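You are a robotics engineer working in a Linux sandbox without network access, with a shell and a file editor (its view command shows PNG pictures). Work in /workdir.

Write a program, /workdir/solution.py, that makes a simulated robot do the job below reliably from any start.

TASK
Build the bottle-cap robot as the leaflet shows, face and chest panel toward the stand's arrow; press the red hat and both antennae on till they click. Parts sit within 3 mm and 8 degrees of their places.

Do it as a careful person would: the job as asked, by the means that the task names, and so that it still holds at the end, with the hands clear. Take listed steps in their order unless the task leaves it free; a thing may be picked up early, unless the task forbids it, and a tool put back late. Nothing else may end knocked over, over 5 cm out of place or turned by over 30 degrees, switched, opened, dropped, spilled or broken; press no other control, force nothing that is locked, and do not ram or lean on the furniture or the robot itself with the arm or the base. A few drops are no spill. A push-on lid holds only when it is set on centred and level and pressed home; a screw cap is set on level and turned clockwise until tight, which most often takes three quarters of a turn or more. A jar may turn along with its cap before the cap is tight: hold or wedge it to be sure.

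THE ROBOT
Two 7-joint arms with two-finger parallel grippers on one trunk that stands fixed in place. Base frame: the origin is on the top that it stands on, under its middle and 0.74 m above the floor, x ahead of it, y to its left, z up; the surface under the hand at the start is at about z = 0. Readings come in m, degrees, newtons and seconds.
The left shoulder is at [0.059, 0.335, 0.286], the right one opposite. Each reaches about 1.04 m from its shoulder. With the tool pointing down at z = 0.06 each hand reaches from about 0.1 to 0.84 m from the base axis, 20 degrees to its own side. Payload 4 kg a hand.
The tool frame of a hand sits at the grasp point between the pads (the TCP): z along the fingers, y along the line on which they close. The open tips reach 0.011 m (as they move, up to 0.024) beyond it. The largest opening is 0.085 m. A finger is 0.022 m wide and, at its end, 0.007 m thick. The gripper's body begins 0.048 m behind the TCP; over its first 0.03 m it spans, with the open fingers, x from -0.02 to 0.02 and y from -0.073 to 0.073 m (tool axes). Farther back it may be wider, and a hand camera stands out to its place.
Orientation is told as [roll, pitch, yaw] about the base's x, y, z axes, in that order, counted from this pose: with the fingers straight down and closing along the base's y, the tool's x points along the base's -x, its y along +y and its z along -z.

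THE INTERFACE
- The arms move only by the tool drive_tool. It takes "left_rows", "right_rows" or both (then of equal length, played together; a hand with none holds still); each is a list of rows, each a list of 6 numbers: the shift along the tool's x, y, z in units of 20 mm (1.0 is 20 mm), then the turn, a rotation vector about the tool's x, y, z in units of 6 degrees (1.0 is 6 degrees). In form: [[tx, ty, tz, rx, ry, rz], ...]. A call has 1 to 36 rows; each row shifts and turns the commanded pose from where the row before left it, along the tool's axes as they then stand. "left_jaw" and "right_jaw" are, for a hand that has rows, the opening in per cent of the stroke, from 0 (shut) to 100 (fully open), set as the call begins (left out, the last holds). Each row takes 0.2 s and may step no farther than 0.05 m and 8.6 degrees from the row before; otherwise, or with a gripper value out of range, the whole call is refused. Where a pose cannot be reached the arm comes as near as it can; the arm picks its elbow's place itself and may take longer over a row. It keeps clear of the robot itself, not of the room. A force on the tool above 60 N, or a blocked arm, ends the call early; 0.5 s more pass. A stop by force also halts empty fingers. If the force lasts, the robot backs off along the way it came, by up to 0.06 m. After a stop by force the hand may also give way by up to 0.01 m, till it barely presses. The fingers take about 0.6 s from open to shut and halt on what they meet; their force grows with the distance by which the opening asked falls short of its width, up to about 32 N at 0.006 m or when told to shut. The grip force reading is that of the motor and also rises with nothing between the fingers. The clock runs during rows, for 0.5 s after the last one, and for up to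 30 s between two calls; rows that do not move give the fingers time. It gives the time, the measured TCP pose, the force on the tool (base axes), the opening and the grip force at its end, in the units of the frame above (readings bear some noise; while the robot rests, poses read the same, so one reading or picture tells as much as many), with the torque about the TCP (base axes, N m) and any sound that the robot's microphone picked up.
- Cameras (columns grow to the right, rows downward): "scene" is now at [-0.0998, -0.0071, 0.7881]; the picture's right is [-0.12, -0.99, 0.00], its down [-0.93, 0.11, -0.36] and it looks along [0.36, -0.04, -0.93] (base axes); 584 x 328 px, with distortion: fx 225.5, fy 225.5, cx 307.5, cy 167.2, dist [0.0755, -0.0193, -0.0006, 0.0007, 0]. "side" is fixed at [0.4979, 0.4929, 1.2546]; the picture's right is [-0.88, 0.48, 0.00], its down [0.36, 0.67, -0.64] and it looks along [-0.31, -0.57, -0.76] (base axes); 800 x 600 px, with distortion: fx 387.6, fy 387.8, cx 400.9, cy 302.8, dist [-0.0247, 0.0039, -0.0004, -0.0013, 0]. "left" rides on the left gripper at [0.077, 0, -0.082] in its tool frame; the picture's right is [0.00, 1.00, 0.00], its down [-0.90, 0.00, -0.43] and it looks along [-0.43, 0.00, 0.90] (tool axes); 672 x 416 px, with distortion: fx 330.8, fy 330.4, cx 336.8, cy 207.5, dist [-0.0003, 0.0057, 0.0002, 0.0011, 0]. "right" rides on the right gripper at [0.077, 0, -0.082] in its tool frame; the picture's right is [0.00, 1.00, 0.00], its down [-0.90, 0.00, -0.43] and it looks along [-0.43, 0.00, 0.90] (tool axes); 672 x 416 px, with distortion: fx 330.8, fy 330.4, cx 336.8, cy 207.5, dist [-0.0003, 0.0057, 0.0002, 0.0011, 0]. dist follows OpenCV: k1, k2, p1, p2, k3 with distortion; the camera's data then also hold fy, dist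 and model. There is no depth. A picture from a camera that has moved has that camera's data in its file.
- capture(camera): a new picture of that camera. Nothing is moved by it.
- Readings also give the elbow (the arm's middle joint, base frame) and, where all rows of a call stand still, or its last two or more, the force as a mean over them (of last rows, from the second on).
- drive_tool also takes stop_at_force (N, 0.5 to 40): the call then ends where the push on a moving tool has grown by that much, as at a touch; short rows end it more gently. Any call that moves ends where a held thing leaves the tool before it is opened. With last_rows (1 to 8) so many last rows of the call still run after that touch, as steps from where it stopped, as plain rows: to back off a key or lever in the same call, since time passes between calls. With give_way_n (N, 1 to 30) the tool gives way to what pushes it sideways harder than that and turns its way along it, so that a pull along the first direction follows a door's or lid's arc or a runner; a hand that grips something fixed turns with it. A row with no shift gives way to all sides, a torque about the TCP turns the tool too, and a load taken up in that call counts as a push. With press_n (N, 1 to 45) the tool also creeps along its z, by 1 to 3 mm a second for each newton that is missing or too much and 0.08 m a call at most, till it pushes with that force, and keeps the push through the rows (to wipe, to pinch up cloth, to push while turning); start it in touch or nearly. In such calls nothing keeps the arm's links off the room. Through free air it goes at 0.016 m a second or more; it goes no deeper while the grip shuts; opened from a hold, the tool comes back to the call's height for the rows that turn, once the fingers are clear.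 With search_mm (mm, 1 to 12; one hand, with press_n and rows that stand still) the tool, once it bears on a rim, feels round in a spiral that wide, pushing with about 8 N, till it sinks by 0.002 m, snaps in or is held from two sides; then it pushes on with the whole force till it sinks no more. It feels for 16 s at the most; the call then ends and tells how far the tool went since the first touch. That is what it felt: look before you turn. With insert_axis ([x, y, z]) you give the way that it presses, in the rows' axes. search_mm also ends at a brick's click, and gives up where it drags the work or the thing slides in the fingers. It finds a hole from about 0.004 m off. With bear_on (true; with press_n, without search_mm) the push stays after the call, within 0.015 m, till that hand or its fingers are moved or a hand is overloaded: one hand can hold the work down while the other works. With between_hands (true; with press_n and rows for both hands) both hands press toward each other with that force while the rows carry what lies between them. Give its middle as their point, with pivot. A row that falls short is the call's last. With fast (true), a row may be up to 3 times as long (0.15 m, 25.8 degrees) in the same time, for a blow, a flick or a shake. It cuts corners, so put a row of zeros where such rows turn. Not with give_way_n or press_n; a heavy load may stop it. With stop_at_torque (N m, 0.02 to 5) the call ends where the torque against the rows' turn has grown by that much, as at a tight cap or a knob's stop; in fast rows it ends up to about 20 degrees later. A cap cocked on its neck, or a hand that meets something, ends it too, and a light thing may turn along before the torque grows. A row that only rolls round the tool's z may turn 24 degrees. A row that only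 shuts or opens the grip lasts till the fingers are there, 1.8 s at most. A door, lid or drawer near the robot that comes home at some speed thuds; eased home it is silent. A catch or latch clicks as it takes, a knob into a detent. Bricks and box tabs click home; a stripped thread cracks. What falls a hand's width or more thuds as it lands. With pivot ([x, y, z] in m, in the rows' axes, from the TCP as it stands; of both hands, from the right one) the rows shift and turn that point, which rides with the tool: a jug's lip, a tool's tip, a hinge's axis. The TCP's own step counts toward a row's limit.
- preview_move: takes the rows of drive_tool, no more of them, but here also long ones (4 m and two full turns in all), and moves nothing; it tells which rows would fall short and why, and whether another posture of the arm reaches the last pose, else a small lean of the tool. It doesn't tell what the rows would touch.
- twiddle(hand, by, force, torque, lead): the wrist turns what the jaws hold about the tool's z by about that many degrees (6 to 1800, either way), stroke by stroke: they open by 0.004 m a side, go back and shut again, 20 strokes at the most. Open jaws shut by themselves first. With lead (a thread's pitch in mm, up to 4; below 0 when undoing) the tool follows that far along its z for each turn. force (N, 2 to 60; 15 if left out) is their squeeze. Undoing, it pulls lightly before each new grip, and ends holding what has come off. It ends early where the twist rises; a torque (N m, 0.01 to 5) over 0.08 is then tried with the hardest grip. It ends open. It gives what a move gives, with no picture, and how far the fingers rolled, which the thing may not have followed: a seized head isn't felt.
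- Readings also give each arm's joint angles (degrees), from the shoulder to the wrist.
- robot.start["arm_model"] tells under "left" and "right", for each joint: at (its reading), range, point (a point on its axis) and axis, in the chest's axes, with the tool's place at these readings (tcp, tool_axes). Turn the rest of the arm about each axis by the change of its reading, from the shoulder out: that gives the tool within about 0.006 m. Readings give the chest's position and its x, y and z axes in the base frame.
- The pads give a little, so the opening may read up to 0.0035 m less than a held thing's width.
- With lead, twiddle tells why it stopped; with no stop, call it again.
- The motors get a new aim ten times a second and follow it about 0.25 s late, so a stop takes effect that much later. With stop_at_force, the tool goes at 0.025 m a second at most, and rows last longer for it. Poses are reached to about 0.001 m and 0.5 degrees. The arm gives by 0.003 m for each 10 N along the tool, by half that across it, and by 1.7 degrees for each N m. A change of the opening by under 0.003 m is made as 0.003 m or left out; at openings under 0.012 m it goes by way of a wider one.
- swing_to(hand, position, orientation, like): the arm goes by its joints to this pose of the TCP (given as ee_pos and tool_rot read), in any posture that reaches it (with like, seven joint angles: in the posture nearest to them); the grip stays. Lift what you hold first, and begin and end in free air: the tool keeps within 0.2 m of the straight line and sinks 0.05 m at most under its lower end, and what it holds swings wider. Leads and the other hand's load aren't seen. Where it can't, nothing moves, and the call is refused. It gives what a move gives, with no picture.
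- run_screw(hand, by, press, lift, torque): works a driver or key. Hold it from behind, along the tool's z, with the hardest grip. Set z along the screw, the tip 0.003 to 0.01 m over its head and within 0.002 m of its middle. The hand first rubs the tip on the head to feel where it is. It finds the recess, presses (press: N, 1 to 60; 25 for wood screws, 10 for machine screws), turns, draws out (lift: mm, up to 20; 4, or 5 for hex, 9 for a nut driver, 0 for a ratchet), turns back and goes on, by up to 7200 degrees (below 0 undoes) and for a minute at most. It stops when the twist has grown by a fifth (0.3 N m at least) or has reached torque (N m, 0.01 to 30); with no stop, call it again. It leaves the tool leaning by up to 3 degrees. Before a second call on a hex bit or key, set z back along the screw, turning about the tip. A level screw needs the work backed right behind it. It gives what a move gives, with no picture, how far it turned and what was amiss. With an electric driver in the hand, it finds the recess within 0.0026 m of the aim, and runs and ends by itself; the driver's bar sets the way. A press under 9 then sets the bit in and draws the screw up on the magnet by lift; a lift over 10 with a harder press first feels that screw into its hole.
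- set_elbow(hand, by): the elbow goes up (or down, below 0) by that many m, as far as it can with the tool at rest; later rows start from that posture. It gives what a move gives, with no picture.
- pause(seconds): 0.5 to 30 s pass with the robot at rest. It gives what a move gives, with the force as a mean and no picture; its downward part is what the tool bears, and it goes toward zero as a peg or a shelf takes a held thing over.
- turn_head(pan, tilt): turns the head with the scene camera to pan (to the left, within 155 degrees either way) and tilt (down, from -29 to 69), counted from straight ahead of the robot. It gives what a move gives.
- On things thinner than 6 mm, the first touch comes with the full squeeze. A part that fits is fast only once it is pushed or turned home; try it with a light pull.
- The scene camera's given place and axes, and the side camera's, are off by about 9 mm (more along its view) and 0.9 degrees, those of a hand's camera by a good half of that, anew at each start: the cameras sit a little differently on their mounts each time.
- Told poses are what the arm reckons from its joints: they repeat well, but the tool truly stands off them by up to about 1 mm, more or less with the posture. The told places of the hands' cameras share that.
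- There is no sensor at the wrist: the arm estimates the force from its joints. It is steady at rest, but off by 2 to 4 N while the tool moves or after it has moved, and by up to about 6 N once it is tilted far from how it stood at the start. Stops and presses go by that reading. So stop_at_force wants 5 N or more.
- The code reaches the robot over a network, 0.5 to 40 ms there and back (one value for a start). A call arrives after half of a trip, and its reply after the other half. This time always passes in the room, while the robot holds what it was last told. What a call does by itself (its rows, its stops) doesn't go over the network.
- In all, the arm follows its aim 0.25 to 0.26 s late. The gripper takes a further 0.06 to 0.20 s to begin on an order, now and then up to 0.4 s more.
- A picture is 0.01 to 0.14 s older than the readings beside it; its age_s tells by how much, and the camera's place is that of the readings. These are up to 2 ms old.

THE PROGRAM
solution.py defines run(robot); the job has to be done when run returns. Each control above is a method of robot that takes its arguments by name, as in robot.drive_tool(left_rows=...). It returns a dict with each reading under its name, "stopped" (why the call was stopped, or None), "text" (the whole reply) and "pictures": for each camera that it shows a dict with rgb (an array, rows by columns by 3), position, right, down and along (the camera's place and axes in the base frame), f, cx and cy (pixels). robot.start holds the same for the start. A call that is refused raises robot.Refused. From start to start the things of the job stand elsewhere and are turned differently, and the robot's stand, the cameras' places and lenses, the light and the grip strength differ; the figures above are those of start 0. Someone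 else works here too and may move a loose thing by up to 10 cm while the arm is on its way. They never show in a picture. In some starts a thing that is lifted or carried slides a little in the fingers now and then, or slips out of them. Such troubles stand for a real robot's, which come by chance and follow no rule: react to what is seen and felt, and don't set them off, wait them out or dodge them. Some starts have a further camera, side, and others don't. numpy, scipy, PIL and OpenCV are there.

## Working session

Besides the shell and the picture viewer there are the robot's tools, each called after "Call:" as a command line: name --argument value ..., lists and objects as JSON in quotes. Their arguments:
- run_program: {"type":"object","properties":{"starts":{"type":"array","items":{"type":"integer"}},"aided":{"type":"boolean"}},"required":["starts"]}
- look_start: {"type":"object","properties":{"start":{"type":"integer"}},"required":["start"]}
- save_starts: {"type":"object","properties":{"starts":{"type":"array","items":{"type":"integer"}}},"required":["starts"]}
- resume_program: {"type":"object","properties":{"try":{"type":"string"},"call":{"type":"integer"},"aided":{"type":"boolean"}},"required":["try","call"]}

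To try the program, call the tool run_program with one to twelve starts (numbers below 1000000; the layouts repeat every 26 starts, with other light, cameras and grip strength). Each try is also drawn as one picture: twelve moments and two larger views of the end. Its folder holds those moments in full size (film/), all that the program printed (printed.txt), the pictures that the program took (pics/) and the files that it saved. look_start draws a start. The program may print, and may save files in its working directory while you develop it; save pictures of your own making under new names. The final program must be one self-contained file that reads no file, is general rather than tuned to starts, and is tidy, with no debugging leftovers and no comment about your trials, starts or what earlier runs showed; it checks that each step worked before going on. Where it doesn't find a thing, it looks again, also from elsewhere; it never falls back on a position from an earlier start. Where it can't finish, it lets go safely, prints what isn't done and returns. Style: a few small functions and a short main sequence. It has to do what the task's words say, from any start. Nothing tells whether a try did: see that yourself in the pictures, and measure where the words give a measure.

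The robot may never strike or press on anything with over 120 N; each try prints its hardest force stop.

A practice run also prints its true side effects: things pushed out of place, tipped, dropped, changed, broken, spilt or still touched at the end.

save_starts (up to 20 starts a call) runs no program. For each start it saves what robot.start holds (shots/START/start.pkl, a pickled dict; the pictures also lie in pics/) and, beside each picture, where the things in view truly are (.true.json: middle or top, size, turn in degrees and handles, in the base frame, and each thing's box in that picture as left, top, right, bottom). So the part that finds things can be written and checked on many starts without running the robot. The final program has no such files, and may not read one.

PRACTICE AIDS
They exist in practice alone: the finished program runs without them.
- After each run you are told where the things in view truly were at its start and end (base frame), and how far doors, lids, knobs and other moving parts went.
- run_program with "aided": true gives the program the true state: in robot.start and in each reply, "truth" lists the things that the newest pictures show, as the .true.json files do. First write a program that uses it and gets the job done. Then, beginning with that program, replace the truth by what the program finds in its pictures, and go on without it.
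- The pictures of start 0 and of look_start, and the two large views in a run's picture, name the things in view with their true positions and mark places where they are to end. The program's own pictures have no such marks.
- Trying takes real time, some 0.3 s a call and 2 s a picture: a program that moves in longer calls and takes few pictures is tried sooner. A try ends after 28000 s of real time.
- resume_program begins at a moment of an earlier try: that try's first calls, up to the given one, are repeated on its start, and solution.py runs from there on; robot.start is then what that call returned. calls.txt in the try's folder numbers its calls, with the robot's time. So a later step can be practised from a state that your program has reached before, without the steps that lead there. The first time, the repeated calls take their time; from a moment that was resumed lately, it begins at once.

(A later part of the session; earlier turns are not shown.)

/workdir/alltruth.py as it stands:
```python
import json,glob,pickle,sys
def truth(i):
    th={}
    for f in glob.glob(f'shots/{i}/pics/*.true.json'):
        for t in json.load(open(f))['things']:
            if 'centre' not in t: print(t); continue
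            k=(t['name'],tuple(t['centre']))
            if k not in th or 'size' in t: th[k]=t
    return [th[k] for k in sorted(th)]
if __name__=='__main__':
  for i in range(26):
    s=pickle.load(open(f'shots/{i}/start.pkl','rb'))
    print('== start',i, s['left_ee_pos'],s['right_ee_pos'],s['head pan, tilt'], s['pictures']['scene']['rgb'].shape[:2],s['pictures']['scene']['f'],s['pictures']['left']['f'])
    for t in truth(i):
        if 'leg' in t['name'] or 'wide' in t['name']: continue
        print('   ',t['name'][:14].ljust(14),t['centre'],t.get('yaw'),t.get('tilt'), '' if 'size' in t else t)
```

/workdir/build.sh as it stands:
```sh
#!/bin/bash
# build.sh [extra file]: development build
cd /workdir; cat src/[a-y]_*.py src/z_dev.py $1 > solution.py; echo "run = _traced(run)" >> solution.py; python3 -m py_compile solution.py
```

```bash
cd /workdir && cat src/a_geometry.py src/b_parts.py
```

```text
"""Builds the bottle-cap robot on its stand, in the order of the leaflet.

Things are found by fitting their outlines to the pictures of the hand cameras. Each part is
measured in the fingers, together with its seat, just before it goes on, and looked at afterwards.
Lengths are in mm and angles in degrees; a pose is a 4 x 4 matrix in the base frame.
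"""
import copy
from collections import namedtuple
from contextlib import suppress
from dataclasses import dataclass
from functools import lru_cache
from itertools import chain, islice, product

import cv2
import numpy as np
from numpy.linalg import inv, norm
from scipy.spatial import ConvexHull
from scipy.spatial.transform import Rotation


class Snag(Exception):
    """An attempt went wrong; the step may be tried again."""


class Barred(Snag):
    """The arm cannot get to a pose."""


class Lost(Exception):
    """The job cannot go on."""


# ---------------------------------------------------------------- geometry

def shift(x=0, y=0, z=0):
    pose = np.eye(4)
    pose[:3, 3] = x, y, z
    return pose


def turn(axes, angles):
    pose = np.eye(4)
    pose[:3, :3] = Rotation.from_euler(axes, angles, degrees=True).as_matrix()
    return pose


def twist(change):
    """The pose for a small shift and a rotation vector, six numbers in all."""
    pose = shift(*change[:3])
    pose[:3, :3] = cv2.Rodrigues(np.radians(change[3:]))[0]
    return pose


def apply(pose, points):
    return np.asarray(points) @ pose[:3, :3].T + pose[:3, 3]


def raised(pose, height):
    return shift(z=height) @ pose


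def between(a, b):
    """The rotation vector that turns pose a into pose b, in a's axes."""
    return Rotation.from_matrix(a[:3, :3].T @ b[:3, :3]).as_rotvec(degrees=True)


def unit(vectors):
    return vectors / np.maximum(norm(vectors, axis=-1, keepdims=True), 1e-12)


def ramp(value, zero, one):
    return np.clip((value - zero) / (one - zero), 0, 1)


def lathe(*profile, x=0, y=0, sides=24):
    """Corners of a round solid from (radius, height) pairs."""
    angles = np.arange(sides) * 2 * np.pi / sides
    ring = np.c_[np.cos(angles), np.sin(angles)] * 2 / (1 + np.cos(np.pi / sides))
    return np.vstack([np.c_[ring * radius + (x, y), np.full(sides, z)] for radius, z in profile])


def slab(width, depth, bottom, top, corner=0, x=0, y=0):
    """Corners of a box whose upright edges may be rounded."""
    arc = np.radians(np.linspace(0, 90, 7))
    quarter = np.c_[width / 2 - corner + corner * np.cos(arc), depth / 2 - corner + corner * np.sin(arc)]
    return np.array([[x + a * u, y + b * v, z] for (u, v), a, b, z in product(quarter, (1, -1), (1, -1), (bottom, top))])


def mark(outline, z):
    """A flat mark or hole, seen only from above."""
    outline = np.asarray(outline, float)[:, :2]
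    return np.vstack([np.c_[outline, np.full(len(outline), z + 0.02)], [*outline.mean(0), z + 0.1]])


def disc(radius, z, x=0, y=0):
    return mark(lathe((radius, 0), x=x, y=y, sides=16), z)


def dowel(bottom, top, x=0):
    return lathe((3, bottom), (3, top - 3), (1.8, top - 0.4), x=x, sides=12)


def edge_samples(hull, pitch):
    """Rows of point, direction, the normals of both faces and length, along a hull's edges."""
    normals = hull.equations[:, :3]
    for face, (triangle, neighbours) in enumerate(zip(hull.simplices, hull.neighbors)):
        for corner, other in enumerate(neighbours):
            if other > face and normals[face] @ normals[other] < 1 - 1e-7:
                a, b = hull.points[np.delete(triangle, corner)]
                count = max(1, round(norm(b - a) / pitch))
                for part in (np.arange(count) + 0.5) / count:
                    yield [*(a + part * (b - a)), *unit(b - a), *normals[face], *normals[other], norm(b - a) / count]


class Shape:
    """A rigid form made of (colour, corners) convex solids; those of colour None aren't looked for."""

    def __init__(self, *solids, pitch=2.5):
        hulls = [ConvexHull(corners) for _, corners in solids]
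        boxes = [np.c_[np.r_[np.eye(3), -np.eye(3)], np.r_[-hull.max_bound, hull.min_bound]] for hull in hulls]
        planes = [np.unique(np.r_[hull.equations, box].round(6), axis=0) for hull, box in zip(hulls, boxes)]
        self.planes = np.vstack(planes)
        self.first_plane = np.cumsum([0] + [len(p) for p in planes[:-1]])
        edges = [np.array(list(edge_samples(hull, pitch))) for hull in hulls]
        counts = [len(e) for e in edges]
        self.points, self.along, self.face_a, self.face_b, self.length = np.split(np.vstack(edges), [3, 6, 9, 12], axis=1)
        self.colour = np.repeat([colour or '' for colour, _ in solids], counts)
        self.corners = np.vstack([hull.points[hull.vertices] for hull in hulls])
        skin = np.vstack([self.corners, self.points])
        self.skin = skin[np.unique(np.round(skin / 2), axis=0, return_index=True)[1]]
        self.low, self.high = self.corners.min(0), self.corners.max(0)
        self.middle, self.radius = (self.low + self.high) / 2, norm(self.high - self.low) / 2

    def hides(self, eye, points, grow):
        """Which of the points the shape, grown by so much, hides from the eye."""
        rate = (points - eye) @ self.planes[:, :3].T + 1e-12
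        crossing = (grow - self.planes[:, :3] @ eye - self.planes[:, 3]) / rate
        enter = np.maximum.reduceat(np.where(rate < 0, crossing, 0), self.first_plane, axis=1)
        leave = np.minimum.reduceat(np.where(rate > 0, crossing, 1), self.first_plane, axis=1)
        return (np.minimum(leave, 1) - np.maximum(enter, 0) > 0.004).any(1)

    def outline(self, eye):
        """The edge samples that the eye sees, and which of them lie on a silhouette."""
        a, b = (((eye - self.points) * face).sum(1) > 0 for face in (self.face_a, self.face_b))
        sharp = (self.face_a * self.face_b).sum(1) < 0.5
        seen = np.flatnonzero(((a != b) | (a & sharp)) & (self.colour != ''))
        seen = seen[~self.hides(eye, self.points[seen], -0.03)]
        return seen, (a != b)[seen]


class Placed:
    """A shape at a pose."""

    def __init__(self, shape, pose):
        self.shape, self.pose, self.back = shape, pose, inv(pose)
        self.middle, self.skin = apply(pose, shape.middle), apply(pose, shape.skin)
        corners = apply(pose, shape.corners)
        self.low, self.high = corners.min(0), corners.max(0)

    def distance(self, points, far):
        """The least distance of points from the shape (below 0 inside it), but at most far."""
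        shape, points = self.shape, apply(self.back, points)
        points = points[(abs(points - shape.middle) < shape.high - shape.middle + far).all(1)]
        over = points @ shape.planes[:, :3].T + shape.planes[:, 3]
        return np.maximum.reduceat(over, shape.first_plane, axis=1).min(initial=far)


def clearance(shapes, obstacles, far=20, touch=-np.inf):
    """The least distance between two lists of placed shapes, but at most far; the search ends at touch."""
    low, high = np.array([o.low for o in obstacles]), np.array([o.high for o in obstacles])
    for shape in shapes:
        for near in np.flatnonzero(((low < shape.high + far) & (high > shape.low - far)).all(1)):
            other = obstacles[near]
            far = min(far, other.distance(shape.skin, max(far, 0)), shape.distance(other.skin, max(far, 0)))
            if far <= touch:
                return far
    return far


# ---------------------------------------------------------------- the hand and the kit

def blank(*solids, pitch=8):
    """A shape that only has to be kept clear of."""
    return Shape(*[(None, corners) for corners in solids], pitch=pitch)


def fingertip(opening):
    """How far the tips reach beyond the tool point."""
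    return np.sqrt(54 ** 2 - (opening - 13) ** 2 / 4) - 29.8


@lru_cache(maxsize=None)
def fingers(opening):
    pad, tip = opening / 2, fingertip(opening)
    finger = [(pad, tip), (pad + 7, tip), (pad + 13, tip - 11), (pad + 15, tip - 40), (pad, tip - 40)]
    links = [(pad + 2, tip - 42), (pad + 20, tip - 38), (pad + 34, tip - 48), (50 + pad / 2, -58), (50 + pad / 2, -85), (8, -48), (8, -85)]
    solids = [np.array([[x, side * y, z] for x in (-half, half) for y, z in profile])
              for half, profile in ((11, finger), (19, links)) for side in (1, -1)]
    return blank(*solids, pitch=6)


PALM = blank(slab(40, 70, -85, -48), slab(24, 40, -125, -75, x=-44), slab(39, 46, -118, -72, x=81), slab(50, 96, -175, -118, x=58))
WRIST = blank(lathe((38, -78), (48, -160), (48, -360), sides=12), pitch=16)
SIGHT = (-0.6, 0, 0.8)   # from the camera to the fingertips
Grip = namedtuple('Grip', 'pose width cost')   # the tool's pose in the part's frame


def poor_view(tool):
    """A cost for the camera's not looking down on what is in the fingers."""
    return ramp(tool[2, :3] @ SIGHT, -0.8, 0)


def grips(width, angle, tip_x, tip_z, cost):
    """The grips, camera to either side, with the tool tilted by angle from the part's downward axis."""
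    tools = [shift(tip_x, 0, tip_z) @ turn('xzy', (180, camera, -angle)) @ shift(z=-fingertip(width)) for camera in (0, 180)]
    return [Grip(tool, width, cost + poor_view(tool)) for tool in tools]


def side_on(found):
    """Favours the grips in which the camera sees the far end of a long part."""
    return [grip._replace(cost=grip.cost + 4 * ramp(-grip.pose[2, :3] @ SIGHT, 0.81, 0.95)) for grip in found]


def top_grips(width, lowest, cost=0):
    """Grips from above, the fingers' lowest corner at the given height."""
    return [g for angle in (0, 15, 25, 35) for g in grips(width, angle, min(angle, 5), lowest + 11 * np.sin(np.radians(angle)), cost + angle / 20)]


def both_ways(found):
    return found + [grip._replace(pose=turn('z', 180) @ grip.pose) for grip in found]


def side_grips(width, height, bite, angles=(45, 60, 75, 90, 105, 120, 135), cost=0):
    """Grips for a lying part: a corner of the pads goes bite past its axis, the contact centred at height."""
    found = []
    for angle in angles:
        slope = np.radians(min(angle, 180 - angle))
        corner = (min(bite * np.tan(slope), 22 * np.sin(slope)) - bite / np.tan(slope)) / 2
        along = (corner - 11 * np.sin(slope)) * (1 if angle <= 90 else -1)
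        found += grips(width, angle, bite - 11 * np.cos(slope), height + along, cost + abs(angle - 45) / 60)
    return found


def end_grips(length):
    """Grips that take a lying part by its two ends, in the middle of the pads or near a corner."""
    across = shift(z=length / 2) @ turn('x', 90)
    return [g._replace(pose=across @ g.pose) for aside in (0, -8, 8) for g in grips(length, 90, 3, aside, 1 + abs(aside) / 16)]


def ball_grips(width, height, angles):
    """Grips for a lying part by a ball on its axis, which comes near the pads' lowest corner."""
    found = []
    for angle in angles:
        sin, cos = np.sin(np.radians(angle)), np.cos(np.radians(angle))
        aside = -7.3 * np.sign(90 - angle) if angle != 90 else 6
        depth = (4.8 - (11 - abs(aside)) * abs(cos)) / sin
        found += grips(width, angle, aside * cos + depth * sin, height + aside * sin - depth * cos, 2.5)
    return found


def tipping_grips(width, height, spin):
    """Slanting grips about the middle of a box, to turn it upright."""
    found = [grip for a in np.radians((45, 60, 75, 90, 135)) for grip in grips(width, np.degrees(a), 8 * np.sin(a), height - 8 * np.cos(a), 0)]
    return both_ways([grip._replace(pose=turn('z', spin) @ grip.pose) for grip in found])


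POKES = [grip._replace(pose=turn('x', lean) @ shift(y=7 * np.sign(lean)) @ grip.pose, cost=abs(lean) / 10)
         for lean in (0, 20, -20) for grip in grips(0, 0, 0, 0, 0)]   # the shut fingertips, down on a point


@dataclass(eq=False)
class Kind:
    name: str
    shape: Shape
    seeds: list = ()    # (colour, middle, least and greatest area) of patches that give it away
    rests: list = ()    # the poses in which it may lie on the table, the steadiest first
    grips: list = ()
    rescues: list = ()  # further grips, good enough to get it out of a tight spot
    falls: list = ()    # further ways up in which it may land
    round: bool = False

    def landings(self):
        """The poses that it may be in after a fall, flat or leaning on something."""
        leans = [turn('xy', angles) for angles in ((0, 0), (15, 0), (-15, 0), (0, 15), (0, -15))]
        poses = [lean @ pose for pose in [*self.rests, *self.falls] for lean in leans]
        return [raised(pose, -Placed(self.shape, pose).low[2]) for pose in poses] if self.rests[0][2, 2] > 0.9 else self.rests


class Thing(Placed):
    def __init__(self, kind, pose):
        super().__init__(kind.shape, pose)
        self.kind = kind


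def lying(tilt, height):
    return shift(z=height) @ turn('y', tilt)


def cap(name, colour, radius, height, lowest):
    shape = Shape((colour, lathe((radius - 0.8, 0), (radius, 1), (radius, height - 1.3), (radius - 1, height - 0.2))),
                  ('hole', disc(3.75, height - 0.2)))
    return Kind(name, shape, [(colour, (0, 0, height / 2), radius ** 2, 8 * radius ** 2)], [shift(), lying(90, radius)],
                top_grips(2 * radius, lowest) + side_grips(2 * radius, height / 2, 9, cost=1), end_grips(height), round=True)


def facing(corners):
    """A mark put on the front (-y) of a part."""
    return apply(turn('x', 90), corners)


STAND = Kind('stand', Shape(
    (None, slab(124, 80, 0, 15.6, 21.5)), ('green', slab(119.2, 74.9, 16.1, 16.2, 19.5)),
    ('wood', dowel(16.2, 102, -22.1)), ('wood', dowel(16.2, 102, 22.1)),
    ('white', mark([(-4.1, -12), (4.1, -12), (4.1, -22.1), (-4.1, -22.1)], 16.2)),
    ('white', mark([(-11.4, -22.1), (11.4, -22.1), (0, -35.5)], 16.2))),
    [('green', (0, 0, 16), 2500, 11000)], [shift()])
TRAY_FLOOR = 4
BLOCKS = [slab(side, side, TRAY_FLOOR, top, x=x, y=-55) for x, side, top in ((-115, 23.3, 28), (-55, 23.3, 28), (0, 15.7, 15.7), (50.5, 15.7, 15.7))]
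TRAY = Kind('tray', Shape(('wood', slab(306, 216, 13.4, 13.5, 12)), *[('wood', block) for block in BLOCKS], pitch=4),
            [('wood', (0, 0, 4), 20000, 80000)], [shift()])
WIDE_CAP = cap('wide cap', 'black', 19, 14, 4)
BLUE_LEG = cap('blue leg piece', 'blue', 15, 24, 9)
ORANGE_LEG = cap('orange leg piece', 'orange', 15, 24, 9)
NECK = cap('neck cap', 'purple', 15, 12, 2.5)
BODY = Kind('body', Shape(
    ('yellow', np.vstack([slab(70, 36.2, 0, 60, 1.5), slab(75, 41.2, 2.5, 57.5, 4)])),
    ('wood', slab(132.2, 21.8, 60, 65)), ('wood', dowel(65, 127)),
    ('hole', disc(6.9, 65, -53.2)), ('hole', disc(6.9, 65, 53.2)),
    ('black', facing(mark(slab(59, 44.2, 0, 1, 4, y=28.4), 20.6)))),
    [('yellow', (0, 0, 35), 700, 7000)], [shift()],
    both_ways(grips(42, 0, 26, 45, 0.5) + grips(42, 15, -14, 45, 0.3) + grips(42, 30, -14, 45, 1.5)),
    tipping_grips(75, 25, 90), [turn('x', 90), turn('x', -90)])
HEAD = Kind('head', Shape(
    ('white', slab(60.2, 42, 0, 40)), ('spot', disc(4, 0) * (1, 1, -1)),
    ('spot', disc(3.75, 40)), ('spot', disc(2.75, 40, -22.1)), ('spot', disc(2.75, 40, 22.1))),
    [('white', (0, 0, 30), 1500, 6000), ('spot', (0, 0, 40), 24, 75), ('blue', (13.5, -21, 21), 60, 220)], [shift()],
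    both_ways(top_grips(42, 19)), tipping_grips(42, 20, 0) + tipping_grips(60, 20, 90), [turn('x', -90), turn('y', 90), turn('x', 180)])
HAT = Kind('hat', Shape(('red', lathe((11, 0), (8.1, 16.2), (6.9, 17.7)))),
           [('red', (0, 0, 8), 150, 800)], [shift(), lying(100, 10.8)], top_grips(20.5, 2.5) + grips(20.5, 0, 6, 2.5, 0.5) + top_grips(19, 7, cost=1) + side_grips(20, 8, 6, cost=1),
           top_grips(18, 11.5, cost=1) + side_grips(20, 8, 2.5, cost=1) + end_grips(17.7), round=True)
ARM = Kind('arm', Shape(
    ('red', lathe((2.6, 0), (3.6, 1), (5.5, 7.7), (6.05, 15.4))), ('white', lathe((6.05, 15.4), (6.05, 50.2))),
    ('red', lathe((13.8, 50.2), (13.3, 62)))),
    [('red', (0, 0, 56), 200, 1200)], [lying(79.5, 4), lying(105, 29), shift()],
    side_on(top_grips(28, 52) + side_grips(28, 56, 8, (30, 45, 60, 75, 90, 105, 120, 135))),
    side_grips(28, 56, 3) + side_grips(28, 65, 3, (90,)) + side_grips(28, 47, 3, (90,)) + end_grips(62) + [g for height in (18, 28, 37) for g in side_grips(12, height, 3, cost=1)], round=True)
ANTENNA = Kind('antenna', Shape(
    ('wood', lathe((1.3, 0), (2.1, 1.5), (2.1, 8.5), sides=12)), ('green', lathe((5.8, 8.5), (5.8, 24.6), (2.9, 30.7))),
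    ('red', lathe(*[(5.85 * np.sin(a), 35.8 + 5.85 * np.cos(a)) for a in np.linspace(0.15, np.pi - 0.15, 8)], sides=16))),
    [('green', (0, 0, 18), 60, 450)], [lying(90, 5.8), lying(112, 14), lying(68, 0)],
    side_on(side_grips(11.6, 21.5, 4.8, (45,)) + side_grips(11.6, 19, 4.8, cost=0.5) + ball_grips(11.6, 35.8, (45, 60))),
    end_grips(41.6) + [g for height in (12, 19) for g in side_grips(11.6, height, 4, cost=1)] + ball_grips(11.6, 35.8, (75, 90, 105, 120)), round=True)
PLAY = {STAND: (5, 5, 1, 0.01, 0.01, 5), BODY: (2, 2, 0.5, 0.2, 0.2, 2), HEAD: (2, 2, 0.5, 0.2, 0.2, 10)}
FRONT = np.array([[[x, -21, z] for x in range(-24, 25, 3)] for z in range(12, 31, 3)], float)   # on the face, or the chest panel
CAPS = [WIDE_CAP, BLUE_LEG, ORANGE_LEG, NECK]
PARTS = [BODY, HEAD, ARM, *CAPS, HAT, ANTENNA]

# A part's seat is given in the frame of its base. It slides down to there from the height entry above it
# and is let go at one of the heights drops.
Step = namedtuple('Step', 'kind base seat entry drops clicks')
DOWELS, ARM_HOLES = (-22.1, 22.1), (-53.2, 53.2)
STEPS = [
    *[Step(WIDE_CAP, STAND, shift(x, 0, 18), 84, (0.5, 6, 12, 16, 22), False) for x in DOWELS],
    *[Step(BLUE_LEG, STAND, shift(x, 0, 32), 70, (0.5, 6, 14), False) for x in DOWELS],
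    *[Step(ORANGE_LEG, STAND, shift(x, 0, 56), 46, (0.5, 6, 14), False) for x in DOWELS],
    Step(BODY, STAND, shift(z=80), 22, (0,), False),
    *[Step(ARM, BODY, shift(x, 0, 14.8), 50.2, (0.5, 4, 9, 15, 22), False) for x in ARM_HOLES],
    Step(NECK, BODY, shift(z=65), 62, (0.5, 4, 10), False),
    Step(HEAD, BODY, shift(z=77), 50, (0,), False),
    Step(HAT, HEAD, shift(z=40), 10, (1.5, 3), True),
    *[Step(ANTENNA, HEAD, shift(x, 0, 31.5), 8.5, (1.5, 3, 4.5), True) for x in DOWELS],
]
```

```bash
cd /workdir && cat src/c_vision.py src/z_dev.py t26.py; nproc
```

```text
# ---------------------------------------------------------------- seeing

HUES = {'red': (0, 12, 0.5), 'orange': (25, 10, 0.55), 'yellow': (46, 8, 0.6), 'green': (125, 28, 0.3),
        'blue': (221, 14, 0.45), 'purple': (277, 20, 0.33), 'wood': (34, 14, 0.22)}   # hue, its spread, least saturation
Edges = namedtuple('Edges', 'points found normal offset weight size')


def colour_cast(rgb):
    """The colour of the bright, dull surfaces in a picture, at unit brightness."""
    smooth = cv2.blur(rgb.astype(np.float32), (5, 5))
    _, saturation, value = cv2.split(cv2.cvtColor(smooth, cv2.COLOR_RGB2HSV))
    bright = (value >= np.percentile(value, 45)) & (value <= max(245, np.percentile(value, 55)))
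    white = np.median(smooth[bright & (saturation <= np.median(saturation[bright]))], axis=0)
    return white / white.max()


def sample(image, pixels):
    pixels = pixels.astype(np.float32)
    return cv2.remap(image, pixels[..., 0], pixels[..., 1], cv2.INTER_LINEAR, borderMode=cv2.BORDER_CONSTANT)


class Shot:
    """A picture of a hand camera, free of distortion and colour cast."""

    def __init__(self, picture, arm):
        self.arm, self.tool = arm, arm.tool
        self.focal, self.centre = np.array([picture['f'], picture['fy']]), np.array([picture['cx'], picture['cy']])
        lens = np.array([[picture['f'], 0, picture['cx']], [0, picture['fy'], picture['cy']], [0, 0, 1]])
        self.size = picture['rgb'].shape[1::-1]
        grid = cv2.initUndistortRectifyMap(lens, np.array(picture['dist'], float), None, lens, self.size, cv2.CV_32FC1)
        rgb = cv2.remap(picture['rgb'].astype(np.float32), *grid, cv2.INTER_CUBIC, borderMode=cv2.BORDER_REPLICATE)
        rgb /= np.median(arm.casts, axis=0).astype(np.float32)
        self.rgb = rgb / np.float32(np.percentile(rgb.max(2), 75))
        self.hsv = cv2.split(cv2.cvtColor(np.maximum(cv2.GaussianBlur(self.rgb, (0, 0), 0.7), 0.004), cv2.COLOR_RGB2HSV))
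        self.maps = {}
        self.hand = [Placed(fingers(round(arm.opening)), arm.tool), *arm.burden(arm.tool)]

    @property
    def camera(self):
        return self.tool @ self.arm.mount

    def in_hand(self):
        """The same picture, with the tool's frame for the world's."""
        shot = copy.copy(self)
        shot.tool, shot.hand = np.eye(4), [Placed(self.hand[0].shape, np.eye(4))]
        return shot

    def pixels(self, points, camera=None):
        seen = apply(inv(self.camera if camera is None else camera), points)
        return seen[..., :2] / np.maximum(seen[..., 2:], 1) * self.focal + self.centre

    def map(self, colour):
        """How much each pixel looks like the colour, from 0 to 1."""
        if colour not in self.maps:
            hue, saturation, value = self.hsv
            if colour in HUES:
                middle, spread, least = HUES[colour]
                like = ramp(abs((hue - middle + 180) % 360 - 180), spread + 6, spread - 2) * ramp(saturation, least - 0.12, least + 0.03)
            elif colour == 'white':
                like = ramp(saturation, 0.28, 0.12) * ramp(value, 0.25, 0.45)
            elif colour == 'black':
                like = ramp(value, 0.6, 0.35) * ramp(saturation * value / (value + 0.05), 0.38, 0.22)
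            elif colour == 'spot':
                like = ramp(value / cv2.dilate(value * self.map('white') + 0.01, np.ones((25, 25))), 0.7, 0.5)
            else:
                like = np.full_like(value, 0.5)
            self.maps[colour] = like
        return self.maps[colour]

    def shows(self, points, others):
        """Which points lie in the picture, hidden neither by the hand nor by the other things."""
        pixels, eye = self.pixels(points), self.camera[:3, 3]
        free = ((pixels > 3) & (pixels < np.subtract(self.size, 4))).all(1)
        rays = unit(points - eye)
        for thing, grow in [(part, 1.5) for part in self.hand] + [(other, 0.5) for other in others]:
            middle = thing.middle - eye
            near = free & (middle @ middle - (rays @ middle) ** 2 < (thing.shape.radius + grow) ** 2)
            if near.any():
                free[near] = ~thing.shape.hides(apply(thing.back, eye), apply(thing.back, points[near]), grow)
        return free


def expect(shape, pose, shot, others):
    """The outline that a picture should show: its samples, their pixels, outward normals and lengths."""
    index, rim = shape.outline(apply(inv(pose), shot.camera[:3, 3]))
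    shown = shot.shows(apply(pose, shape.points[index]), others)
    index, rim = index[shown], rim[shown]
    at, ahead, out = (shot.pixels(apply(pose, shape.points[index] + 0.1 * way))
                      for way in (0, shape.along[index], unit(shape.face_a[index] + shape.face_b[index])))
    normal = unit(ahead - at)[:, ::-1] * (1, -1)
    normal *= np.where(((out - at) * normal).sum(1, keepdims=True) < 0, -1, 1)
    size = np.minimum(norm(ahead - at, axis=1) * shape.length[index, 0] * 10 / 3, 2.5) * np.where(rim, 1, 0.4)
    return index, rim, at, normal, size


def colour_match(colours, shot, pixels):
    """How much each row of pixels looks like that row's colour."""
    like = np.zeros(pixels.shape[:2])
    for colour in set(colours):
        like[colours == colour] = sample(shot.map(colour), pixels[colours == colour])
    return like


def find_edges(shape, pose, shot, reach, others):
    """Looks across the expected outline, up to reach pixels, for the picture's edges."""
    index, rim, at, normal, size = expect(shape, pose, shot, others)
    if len(index) < 4:
        return None
    steps = np.arange(-reach - 2, reach + 2.1, 0.5)
    lines = at[:, None] + steps[:, None] * normal[:, None]
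    profile = sum(sample(shot.rgb, lines + k * normal[:, None, ::-1] * (1, -1)) for k in (-1, 0, 1)) / 3
    slope = norm(profile[:, 5:-3] - profile[:, 3:-5], axis=2)
    like = colour_match(shape.colour[index], shot, lines)
    fitting = (0.15 + like[:, :-8]) * np.where(rim[:, None], 1.25 - like[:, 8:], 0.25 + like[:, 8:])
    peak = np.pad((slope[:, 1:-1] >= slope[:, :-2]) & (slope[:, 1:-1] > slope[:, 2:]), ((0, 0), (1, 1)))
    merit = np.sqrt(slope) * fitting * peak * np.exp(-0.8 * (steps[4:-4] / reach) ** 2)
    rows, best = np.arange(len(index)), np.clip(merit.argmax(1), 1, merit.shape[1] - 2)
    before, top, after = (slope[rows, best + k] for k in (-1, 0, 1))
    offset = steps[4:-4][best] + 0.25 * np.clip((before - after) / np.minimum(before - 2 * top + after, -1e-9), -2, 2)
    weight = ramp(top, 0.015, 0.07) * ramp(fitting[rows, best], 0.1, 0.55) * peak[rows, best]
    return Edges(shape.points[index], at + offset[:, None] * normal, normal, offset, weight, size)


def misses(edges, pixels, reach):
    """Weighted distances of the pixels from the edges that were found."""
    trust = edges.weight * edges.size / (1 + (3 * edges.offset / reach) ** 2)
    return ((pixels - edges.found) * edges.normal).sum(1) * np.sqrt(trust)


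def improve(misfit, guess):
    """One Gauss-Newton step."""
    now = misfit(guess)
    slopes = np.array([misfit(guess + step) - now for step in np.eye(len(guess)) * 1e-4]).T / 1e-4
    return guess - np.linalg.lstsq(slopes, now, rcond=None)[0]


def fit(shape, pose, shots, doubt, others=(), reaches=(8, 6, 4, 3, 2, 2)):
    """Moves a pose onto the pictures.

    doubt tells how far it may be off along and about the world's axes: six numbers, or a row of six for each way.
    """
    middle, ways = shift(*apply(pose, shape.middle)), np.diag(doubt) if np.ndim(doubt) == 1 else doubt
    rest, change = inv(middle) @ pose, np.zeros(len(ways))
    for reach in reaches:
        found = [(shot, find_edges(shape, pose, shot, reach, others)) for shot in shots]

        def misfit(x):
            trial = middle @ twist(x @ ways) @ rest
            return np.concatenate([x, *[misses(e, shot.pixels(apply(trial, e.points)), reach) for shot, e in found if e]])
        change = improve(misfit, change)
        pose = middle @ twist(change @ ways) @ rest
    return pose


def support(shape, pose, shots, others=()):
    """For each picture, the lengths of outline that it bears out, give or take a pixel or two, and that it should show."""
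    lengths = np.zeros((len(shots), 2))
    for row, edges in zip(lengths, (find_edges(shape, pose, shot, 4, others) for shot in shots)):
        if edges:
            pull = edges.normal.T * edges.weight * edges.size * np.exp(-(edges.offset / 3) ** 2)
            rest = edges.offset - edges.normal @ np.linalg.solve(pull @ edges.normal + 2 * np.eye(2), pull @ edges.offset)
            row[:] = edges.size @ (edges.weight * np.exp(-(rest / 1.5) ** 2)), edges.size.sum()
    return lengths


def evidence(lengths):
    borne, due = lengths.sum(0)
    return (borne - 0.4 * due) / np.sqrt(due + 10)


def confirmed(lengths, times=1):
    return ((lengths[:, 0] > 0.45 * lengths[:, 1]) & (lengths[:, 0] > 6)).sum() >= times and evidence(lengths) > 0


def doubt_at_rest(pose):
    """A thing that stands on the table is level; one that lies may lean on something."""
    return np.array([10, 10, 3, 0.3, 0.3, 15] if abs(pose[2, 2]) > 0.99 else [10, 10, 5, 12, 12, 20])


def patches(shot, colour, height, least, most, others):
    """Middles of the patches of a colour that have the right area if they lie at that height."""
    _, _, stats, middles = cv2.connectedComponentsWithStats((shot.map(colour) > 0.5).astype(np.uint8))
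    rays = np.c_[(middles[1:] - shot.centre) / shot.focal, np.ones(len(middles) - 1)] @ shot.camera[:3, :3].T
    depths = (height - shot.camera[2, 3]) / np.minimum(rays[:, 2], -1e-6)
    points = shot.camera[:3, 3] + depths[:, None] * rays
    areas = stats[1:, 4] * depths ** 2 / shot.focal.prod() / norm(rays, axis=1)
    points = points[(least < areas) & (areas < most) & (abs(points[:, :2] - (240, 0)) < (320, 800)).all(1)]
    return points[shot.shows(points, others)]


def likeness(shape, pose, shot, slips):
    """How sharply the colours end at the outline, with the pose shifted by each of the slips."""
    index, rim, at, normal, size = expect(shape, pose, shot, ())
    middle = apply(pose, shape.middle)
    at = at[:, None] + shot.pixels(middle + slips) - shot.pixels(middle)
    across = normal[:, None] * shot.focal[0] * shape.radius / norm(middle - shot.camera[:3, 3])
    contrast = sum(colour_match(shape.colour[index], shot, at - depth * across) - colour_match(shape.colour[index], shot, at + depth * across)
                   for depth in (0.04, 0.1))
    return (size * rim) @ contrast


def guesses(kind, rests, shot, others):
    """Rough poses of a kind of thing that a picture suggests."""
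    steps = np.linspace(-1, 1, 3 if kind.round else 9) * (0.08 if kind.round else 0.25) * kind.shape.radius
    slips = np.array(list(product(steps, steps, [0])))
    for (colour, seed, least, most), rest in product(kind.seeds, rests):
        seed = apply(rest, seed)
        yaws = [0] if kind.round and abs(rest[2, 2]) > 0.99 else range(0, 360, 15 if kind.round else 8)
        for x, y, _ in patches(shot, colour, seed[2] + 2, least, most, others):
            poses = [shift(x, y) @ turn('z', yaw) @ shift(-seed[0], -seed[1], 2) @ rest for yaw in yaws]
            scores = np.array([likeness(kind.shape, pose, shot, slips) for pose in poses])
            which, slip = np.unravel_index(scores.argmax(), scores.shape)
            best = shift(*slips[slip]) @ poses[which]
            yield best
            if not kind.round:
                yield shift(*2 * apply(best, kind.shape.middle)[:2]) @ turn('z', 180) @ best


def pattern(pose, shots, others):
    """Above 0 if the front of the body or head at this pose is patterned, below 0 if it is plain."""
    points, total = apply(pose, FRONT), 0
    for shot in shots:
        sight = apply(inv(pose), shot.camera[:3, 3]) - FRONT.mean((0, 1))
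        if sight[1] < 0 and shot.shows(points.reshape(-1, 3), others).mean() > 0.95:
            shades = np.log(abs(sample(shot.rgb, shot.pixels(points))[..., 0]) + 0.02)
            total += -sight[1] ** 3 / norm(sight) ** 7 * (min(abs(np.diff(shades)).mean(), 0.1) - 0.05)
    return total


def face_first(thing, shots, others):
    """The body or head, turned so that the side with the pattern is its front."""
    if thing.kind.round:
        return thing
    return Thing(thing.kind, max((thing.pose, thing.pose @ turn('z', 180)), key=lambda pose: pattern(pose, shots, others)))


def alike(a, b):
    axes = [2] if a.kind.round else [1, 2]
    return norm(a.middle - b.middle) < 6 and norm(a.pose[:3, axes] - b.pose[:3, axes], axis=0).max() < 0.25


def detect(kind, shots, others=(), times=2, fallen=False):
    """Things of a kind that at least so many pictures show, each with its evidence."""
    found, tried, plain = [], [], []
    for shot in shots:
        for pose in guesses(kind, kind.landings() if fallen else kind.rests, shot, [*others, *plain]):
            guess = Thing(kind, fit(kind.shape, pose, [shot], doubt_at_rest(pose), others, (12, 8, 5, 3)))
            if confirmed(support(kind.shape, guess.pose, [shot], others)) and not any(alike(guess, thing) for thing in tried):
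                thing = Thing(kind, fit(kind.shape, guess.pose, shots, doubt_at_rest(pose), others))
                lengths = support(kind.shape, thing.pose, shots, others)
                tried.append(thing)
                if confirmed(lengths, times) and abs(thing.pose[2, 2] - pose[2, 2]) < 0.5:
                    found.append((evidence(lengths), thing))
                    if lengths[:, 0].sum() > 0.62 * lengths[:, 1].sum():
                        plain.append(thing)
    return sorted(found, key=lambda pair: -pair[0])


def calibrate(arm, sightings):
    """Finds how the camera really sits on the hand, from (picture, pose of the stand in it) pairs."""
    stand, mount = sightings[-1][1], arm.mount
    found = [(shot, find_edges(STAND.shape, pose, shot, 2, ())) for shot, pose in sightings]
    doubt = np.array([10, 10, 10, 1, 1, 1] + [30, 30, 1e3, 0.1, 0.1, 10] + [0.4] * 3 * len(found))

    def misfit(x):
        pose = stand @ twist(x[6:12])
        views = [misses(e, shot.pixels(apply(pose, e.points), shift(*sway) @ shot.tool @ mount @ twist(x[:6])), 2)
                 for (shot, e), sway in zip(found, x[12:].reshape(-1, 3))]
        return np.concatenate([x / doubt, pose[2, :2] / 0.002, [pose[2, 3] / 0.1], *views])
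    change = np.zeros(len(doubt))
    for _ in range(4):
        change = improve(misfit, change)
    arm.mount = mount @ twist(change[:6])
    return stand @ twist(change[6:12])




# ---- development only
import pickle as _pk, time as _tm, sys as _sys, traceback as _tb
np.set_printoptions(suppress=True, precision=2, linewidth=200)
_LOG = []; _ST = {'bench': None, 't': 0, 'calls': 0}
def _b(T, mid=(0, 0, 0)):
    v = T[:3, 0] if abs(T[2, 2]) > .9 else T[:3, 2]
    return '%s yaw %.1f tilt %.1f' % (apply(T, mid).round(1), np.degrees(np.arctan2(v[1], v[0])), np.degrees(np.arccos(np.clip(T[2, 2], -1, 1))))
_F = []
def _w(*a):
    if not _F: _F.append(open('log.txt', 'w'))
    print(*a, file=_F[0], flush=True)
def _p(*a): _w('[%d %.0fs #%d]' % (_ST['calls'], _ST['t'], len(_LOG)), *a)
def _dump(ts): return [(t.kind.name, t.pose.copy()) for t in ts]
def _wrap(owner, name, after=None, before=None):
    old = getattr(owner, name) if not isinstance(owner, dict) else owner[name]
    def new(*a, **k):
        if before: before(*a, **k)
        r = old(*a, **k)
        if after: after(r, *a, **k)
        return r
    if isinstance(owner, dict): owner[name] = new
    else: setattr(owner, name, new)
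def _shot(_, shot, picture, arm):
    b = _ST['bench']; shot.n = len(_LOG)
    pic = {k: v for k, v in picture.items() if k != 'rgb'}; pic['png'] = cv2.imencode('.png', picture['rgb'])[1]
    stack = [f.name for f in _tb.extract_stack() if f.name not in ('new', '_shot', '<listcomp>', 'look')][-5:]
    _LOG.append(dict(pic=pic, side=arm.side, tool=arm.tool.copy(), opening=arm.opening, mount=arm.mount.copy(), casts=list(arm.casts), call=_ST['calls'],
                     held=_dump([arm.held]) if arm.held else [], loose=_dump(b.loose), built=_dump(b.built), stack=stack))
_wrap(Shot, '__init__', _shot)
_wrap(Bench, '__init__', lambda r, b, *a: _ST.update(bench=b))
def _reviewed(r, b, shots, wanted=None):
    _p('review', [s.n for s in shots], wanted and wanted.name, 'missing', [k.name for k in PARTS if b.missing(k)], 'tray', _b(b.scenery[0].pose)[:32])
    for t in b.loose:
        if (not wanted and len(shots) > 9) or t.kind is wanted:
            l = support(t.kind.shape, t.pose, shots, b.things(t)); _w('      ', t.kind.name, _b(t.pose, t.kind.shape.middle), 'sup %.2f/%.0f' % (l[:, 0].sum() / (l[:, 1].sum() + 1e-9), l[:, 1].sum()))
_wrap(Bench, 'review', _reviewed)
_wrap(globals(), 'calibrate', lambda r, arm, s: _p('calibrated', arm.side, len(s), arm.mount[:3, 3], 'stand', _b(r)))
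_wrap(Bench, 'survey', lambda r, b: _p('tray', _b(b.scenery[0].pose)))
_wrap(Snag, '__init__', lambda r, e, *a: _p('SNAG', *a))
def _sup(shape, pose, shots, others=()):
    l = support(shape, pose, shots, others); return ' '.join('%.2f/%.0f' % (a / (b + 1e-9), b) for a, b in l)
def _located(r, b, shots):
    _p('locate', [s.n for s in shots], [k.name for k in r])
    for t in b.built:
        if t.kind in PLAY: _w('      ', t.kind.name, _b(t.pose), _sup(t.shape, t.pose, shots, b.things(t)))
_wrap(Bench, 'locate', _located)
def _rel(a, b): return '%s %s' % ((inv(a) @ b)[:3, 3].round(1), between(a, b).round(1))
def _held(r, arm, shot):
    shots = [shot]
    m = arm.held.shape.middle; d = arm.held.pose @ inv(_ST['held'])
    _p('held moved', (apply(arm.held.pose, m) - apply(_ST['held'], m)).round(1), between(np.eye(4), d).round(1), _sup(arm.held.shape, arm.held.pose, [s.in_hand() for s in shots]))
_wrap(globals(), 'measure_held', _held, lambda arm, shots: _ST.update(held=arm.held.pose))
_wrap(globals(), 'take', lambda r, b, plan: _p('taken, opening %.1f' % plan.arm.opening),
      lambda b, plan: _p('TAKE', plan.thing.kind.name, plan.arm.side, 'cost %.1f' % plan.cost, _b(plan.thing.pose, plan.thing.shape.middle), 'tilt %.0f/%.0f' % tuple(np.degrees(np.arccos(-t.tool[2, 2])) for t in (plan.take, plan.put)), 'w %.1f open %.1f' % (plan.grip.width, plan.take.opening)))
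_wrap(globals(), 'way_out', lambda r, b, t: _p('DRAG', t.kind.name, _b(t.pose, t.shape.middle), r[0], r[3:4]))
_wrap(globals(), 'lay_down', None, lambda b, arm, put=None: _p('LAY DOWN'))
_wrap(globals(), 'do', None, lambda b, step: _p('==== STEP', len(b.built), step.kind.name))
_wrap(globals(), 'press', lambda r, arm, force: _p('pressed', arm.clicked, arm.tool[:3, 3]))
_wrap(Arm, 'push', lambda r, arm, tool, speed, **k: (k or speed == 10) and _p('  push short %.1f' % r, (arm.tool[:3, 3] - tool[:3, 3]).round(1), 'z %.1f load %.1f open %.1f' % (arm.tool[2, 3], arm.load, arm.opening)))
def _inplace(r, b, step, shots, thing=None):
    shape, seat, others = step.kind.shape, b.seat(step), b.things(thing)
    pose = fit(shape, seat, shots, np.array([2, 2, 1, 1, 1, 5]), others)
    _p('in place', r, [s.n for s in shots], _rel(seat, pose), _sup(shape, pose, shots, others))
_wrap(globals(), 'in_place', _inplace)
class _Spy:
    def __init__(s, robot): s._r = robot; s.start = robot.start; s.Refused = robot.Refused; s.trace = []
    def __getattr__(s, name):
        def call(**k):
            r = getattr(s._r, name)(**k)
            _ST['calls'] += 1; _ST['t'] = r.get('time', _ST['t'])
            heard = [l for l in r['text'].split('\n') if l.startswith('heard')]
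            if heard or r['stopped']: _p('   ', name, heard, r['stopped'])
            s.trace.append((name, k, {a: v for a, v in r.items() if a != 'pictures'}))
            return r
        return call
def _traced(job):
    def run(robot):
        spy = _Spy(robot); t = _tm.process_time()
        try: job(spy)
        except Exception: _w(_tb.format_exc()); print('EXCEPTION')
        _p('END cpu %.0f pictures %d' % (_tm.process_time() - t, len(_LOG)))
        _pk.dump(dict(shots=_LOG, trace=spy.trace, built=_dump(_ST['bench'].built), mounts={a.side: a.mount for a in _ST['bench'].arms}, scenery=[t.pose for t in _ST['bench'].scenery]), open('log.pkl', 'wb'))
    return run
"""whole job, kinematics only: t26.py layout[:seed] ..."""
from sim import *
import multiprocessing as mp, traceback, warnings; warnings.simplefilter('ignore')
def job(spec):
    i,seed=(list(map(int,spec.split(':')))+[0])[:2]; rng=np.random.default_rng(seed); out=[]
    K=Kin(i); b=Bench(K); th=true_things(i); tr=[t for t in th if t.kind is BODY]
    if not tr or not [t for t in th if t.kind is STAND]: return spec+' no tray'
    b.built=[t for t in th if t.kind is STAND]; b.loose=[t for t in th if t.kind is not STAND]; b.ceiling=14
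    b.scenery=around_tray(tr[0].pose@shift(61.5,-49,-tr[0].pose[2,3]))
    b.wall=side_wall(max([450]+[t.middle[1]+190 for t in b.loose]))
    b.cap_tray=np.mean([t.middle[:2] for t in b.loose if t.kind in CAPS] or [(270,90)],axis=0)
    def drop(kind):
        for _ in range(500):
            rest=kind.rests[0]; t=Thing(kind,b.scenery[0].pose@shift(rng.uniform(-145,145),rng.uniform(-100,100),4.2)@turn('z',rng.uniform(0,360))@shift(*-apply(rest,kind.shape.middle)[:2])@rest)
            if clearance([t],b.things())>0 and abs(apply(inv(b.scenery[0].pose),t.middle)[:2]/(149,104)).max()<1: b.loose.append(t); return
    if seed: b.loose=[t for t in b.loose if t.kind not in (ANTENNA,HAT) and not (t.kind is ARM and t.pose[2,2]<.9)]
    for k in (ARM,HAT,ANTENNA):
        for _ in range(b.missing(k)): drop(k)
    if seed>=100:
        for k in (BODY,HEAD,WIDE_CAP,BLUE_LEG,NECK):
            for t0 in [t for t in b.loose if t.kind is k][:1]:
                b.loose.remove(t0); rest=[*k.rests[1:],*k.falls][rng.integers(len(k.rests)-1+len(k.falls))]; P=Placed(k.shape,rest); rest=shift(*-P.middle[:2],4-P.low[2])@rest
                if k is HEAD and rng.random()<.5: rest=rest@turn('z',180)
                for _ in range(999):
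                    t=Thing(k,shift(*t0.middle[:2]+rng.normal(0,35,2))@turn('z',rng.uniform(0,360))@rest)
                    if clearance([t],b.things())>0: break
                b.loose.append(t)
    S.Arm.look=lambda s:0; S.Bench.locate=lambda s,sh:[STAND,BODY,HEAD]; S.measure_held=lambda *a:True; S.in_place=lambda *a:True
    S.look_closely=lambda b,a,t,s:t; S.face_first=lambda t,*a:t
    S.press=lambda arm,f:setattr(arm,'clicked',f>30)
    def jaws(s,o):
        if o: s.held=None
        s.settle(K.drive_tool(**{s.side+'_rows':[],s.side+'_jaw':(o or getattr(s,'w',0))/.85}),s.aim)
    S.Arm.jaws=jaws
    if not hasattr(S,'take0'): S.take0,S.drag0,S.lay0=S.take,S.drag,S.lay_down
    def take(b,plan): plan.arm.w=plan.grip.width; S.take0(b,plan); plan.arm.w=0
    S.take=take
    S.drag=lambda b,*t:(out.append('%d drag'%len(b.built)),S.drag0(b,*t)); S.lay_down=lambda b,*t:(out.append('%d lay'%len(b.built)),S.lay0(b,*t))
    def init(e,*a): out.append('%d SNAG %s'%(len(b.built),a[0])); Exception.__init__(e,*a)
    S.Snag.__init__=init
    t0=time.time(); go=Bench.go
    def go2(s,arm,goal):
        try: go(s,arm,goal)
        except S.Snag:
            pickle.dump(dict(i=i,loose=[(t.kind.name,t.pose) for t in b.loose],built=[(t.kind.name,t.pose) for t in b.built],tray=b.scenery[0].pose,wall=b.wall.pose,r=K.r,side=arm.side,goal=goal,held=arm.held and [(arm.held.kind.name,arm.held.pose)]),open('/tmp/lost_go%s.pkl'%spec,'wb')); raise
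    Bench.go=go2
    try:
        for step in STEPS:
            if any(t.kind is step.kind for t in b.loose) and not b.missing(step.kind): S.do(b,step)
            else: b.built.append(Thing(step.kind,b.seat(step)))
        k=[t.kind for t in b.built].index(HEAD); b.move_built(k,b.built[k].pose@turn('z',10))
        S.Snag.__init__=lambda e,*a:Exception.__init__(e,*a) if 'face' in a[0] else init(e,*a)
        S.persist(S.square_head,b); S.persist(S.withdraw,b)
    except S.Lost as e:
        out.append('%d LOST %s'%(len(b.built),e)); pickle.dump(dict(i=i,loose=[(t.kind.name,t.pose) for t in b.loose],built=[(t.kind.name,t.pose) for t in b.built],tray=b.scenery[0].pose,wall=b.wall.pose,r=K.r,ct=b.cap_tray),open('/tmp/lost_%s.pkl'%spec,'wb'))
    except Exception: out.append(traceback.format_exc())
    import itertools
    return '%s t=%.0f cpu=%.0f '%(spec,K.t,time.time()-t0)+'; '.join(k+(' x%d'%n if n>1 else '') for k,g in itertools.groupby(out) for n in [len(list(g))])
if __name__=='__main__':
    with mp.Pool(int(os.environ.get('J',2)),maxtasksperchild=1) as p:
        for r in p.imap(job,sys.argv[1:]): print(r,flush=True)
2
```

```bash
cd /workdir && ./build.sh && time OMP_NUM_THREADS=1 timeout 560 python3 t26.py $(seq 0 25)
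```

```text
0 t=751 cpu=22 14 lay
1 t=733 cpu=43 9 lay; 13 lay; 14 lay
2 t=720 cpu=9 9 lay
3 t=744 cpu=46 9 lay; 13 lay; 14 lay
4 t=697 cpu=9 
5 t=735 cpu=52 13 lay; 14 drag
6 t=652 cpu=9 
7 t=792 cpu=68 9 lay; 13 lay; 14 lay
8 t=755 cpu=32 9 lay; 14 lay
9 t=695 cpu=10 
10 t=605 cpu=8 
11 t=775 cpu=66 13 lay; 14 lay
12 t=469 cpu=6 9 lay
13 t=693 cpu=56 9 lay
14 t=516 cpu=20 9 lay; 13 SNAG the left arm has no free way x40; 13 LOST the left arm has no free way
15 t=811 cpu=43 9 lay; 14 drag; 14 SNAG the left arm has no free way; 14 lay
16 t=734 cpu=34 14 drag; 14 lay
17 t=704 cpu=9 14 lay
18 t=750 cpu=24 9 lay; 14 lay
19 t=704 cpu=20 14 lay
20 t=670 cpu=8 
21 t=658 cpu=8 
22 t=718 cpu=20 14 lay
23 t=652 cpu=10 14 lay
24 t=720 cpu=32 14 lay
25 t=699 cpu=21 13 lay
real	5m45.891s
user	11m23.784s
sys	0m0.677s
```

```bash
cd /workdir && cat t27.py; echo ------; cat t37.py; echo -----; cat sim.py
```

```text
from sim import *
def load(spec):
    d=pickle.load(open('/tmp/lost_%s.pkl'%spec,'rb')); K=Kin(d['i']); b=Bench(K); b.loose=things_of(d['loose']); b.built=things_of(d['built']); b.scenery=around_tray(d['tray']); b.wall=Placed(WALL,d['wall']); b.ceiling=14
    b.cap_tray=d['ct']
    for a in b.arms: a.read(d['r'])
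    return b
if __name__=='__main__':
  for spec in sys.argv[1:]:
    b=load(spec); step=STEPS[len(b.built)-1]; places=seats(step,b.seat(step))
    print(spec,step.kind.name,'seat',brief(b.seat(step)),'stand',brief(b.built[0].pose),'tray',brief(b.scenery[0].pose))
    for g in step.kind.grips:
        hs=[best_hold(b,a,g,places,0) for a in b.arms]
        if min(h.cost for h in hs)<np.inf: print('   grip tilt %.0f cam %.2f cost %.1f'%(180-tilt(g.pose),g.pose[2,0],g.cost),'put',['%.1f'%h.cost for h in hs],[a.solve(h.tool).round() if h.tool is not None else None for a,h in zip(b.arms,hs)])
------
from t27 import *
from collections import Counter
for spec in sys.argv[1:]:
    b=load(spec); t=[t for t in b.loose if t.kind is BODY][0]; print(spec,t.middle,t.pose[2,:3],t.pose[:3,2],'tray',b.scenery[0].pose[:2,3])
    P=takes(b,t,BODY.grips); sp=list(clear_spots(b,t,shift())); print('  takes',[(p.arm.side[0],round(tilt(p.grip.pose)),round(p.grip.pose[2,0],1)) for p in P],'spots',len(sp))
    for p in P[:5]:
        why=Counter(); ob=b.obstacles(p.arm,t); nm=[getattr(getattr(o,'kind',None),'name','fix%d'%(i-len(ob))) for i,o in enumerate(ob)]
        for s in sp:
            tool=raised(s.pose,1)@p.grip.pose; h=hand(tool,79)
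            if bottom(h)<4.3: why['floor']+=1
            elif max(p.arm.strain(raised(tool,l)) for l in (0,40,90))==np.inf: why['strain']+=1
            else: why[next((n for n,o in zip(nm,ob) if clearance(h,[o],6)<.5),'ok')]+=1
        print('     ',dict(why))
-----
"""kinematic stand-in for the robot (no pictures) to test routes and plans"""
from dev import *
from alltruth import truth
class Kin:
    class Refused(Exception): pass
    def __init__(s,i):
        s.start=pickle.load(open('shots/%d/start.pkl'%i,'rb')); s.r=dict(s.start); s.arms={k:Arm(s,k) for k in ('left','right')}; s.t=0
        s.pose={k:a.tool for k,a in s.arms.items()}
    def set(s,k,T,q=None):
        s.pose[k]=T; s.r=dict(s.r); s.r[k+'_ee_pos']=T[:3,3]/1000; s.r[k+'_tool_rot']=Rotation.from_matrix((T@DOWN)[:3,:3]).as_euler('xyz',degrees=True)
        s.r[k+'_joint angles']=s.arms[k].solve(T) if q is None else q; s.r['stopped']=None; return s.r
    def swing_to(s,hand,position,orientation,like):
        s.t+=1+abs(np.array(like)-s.r[hand+'_joint angles']).max()/20
        return s.set(hand,shift(*1000*np.array(position))@turn('xyz',orientation)@DOWN,np.array(like))
    def drive_tool(s,**k):
        h='left' if 'left_rows' in k else 'right'; T=s.pose[h]
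        for r in k[h+'_rows']: T=T@twist(np.array(r)*[20,20,20,6,6,6]); s.t+=.2
        if h+'_jaw' in k: s.r[h+'_opening']=k[h+'_jaw']*.00085
        s.t+=.5; return s.set(h,T)
    def pause(s,seconds): s.t+=seconds; s.r['stopped']=None; return s.r
    def capture(s,camera): return s.start
def true_things(i):
    out=[]
    for t in truth(i):
        if t['name'] in TRUE:
            K=TRUE[t['name']]; R=turn('z',t['yaw'])@turn('x',t['tilt']) if t['tilt'] else turn('z',t['yaw'])
            out.append(Thing(K,shift(*1000*np.array(t['centre']))@R@shift(*-K.shape.middle)))
    return out
```

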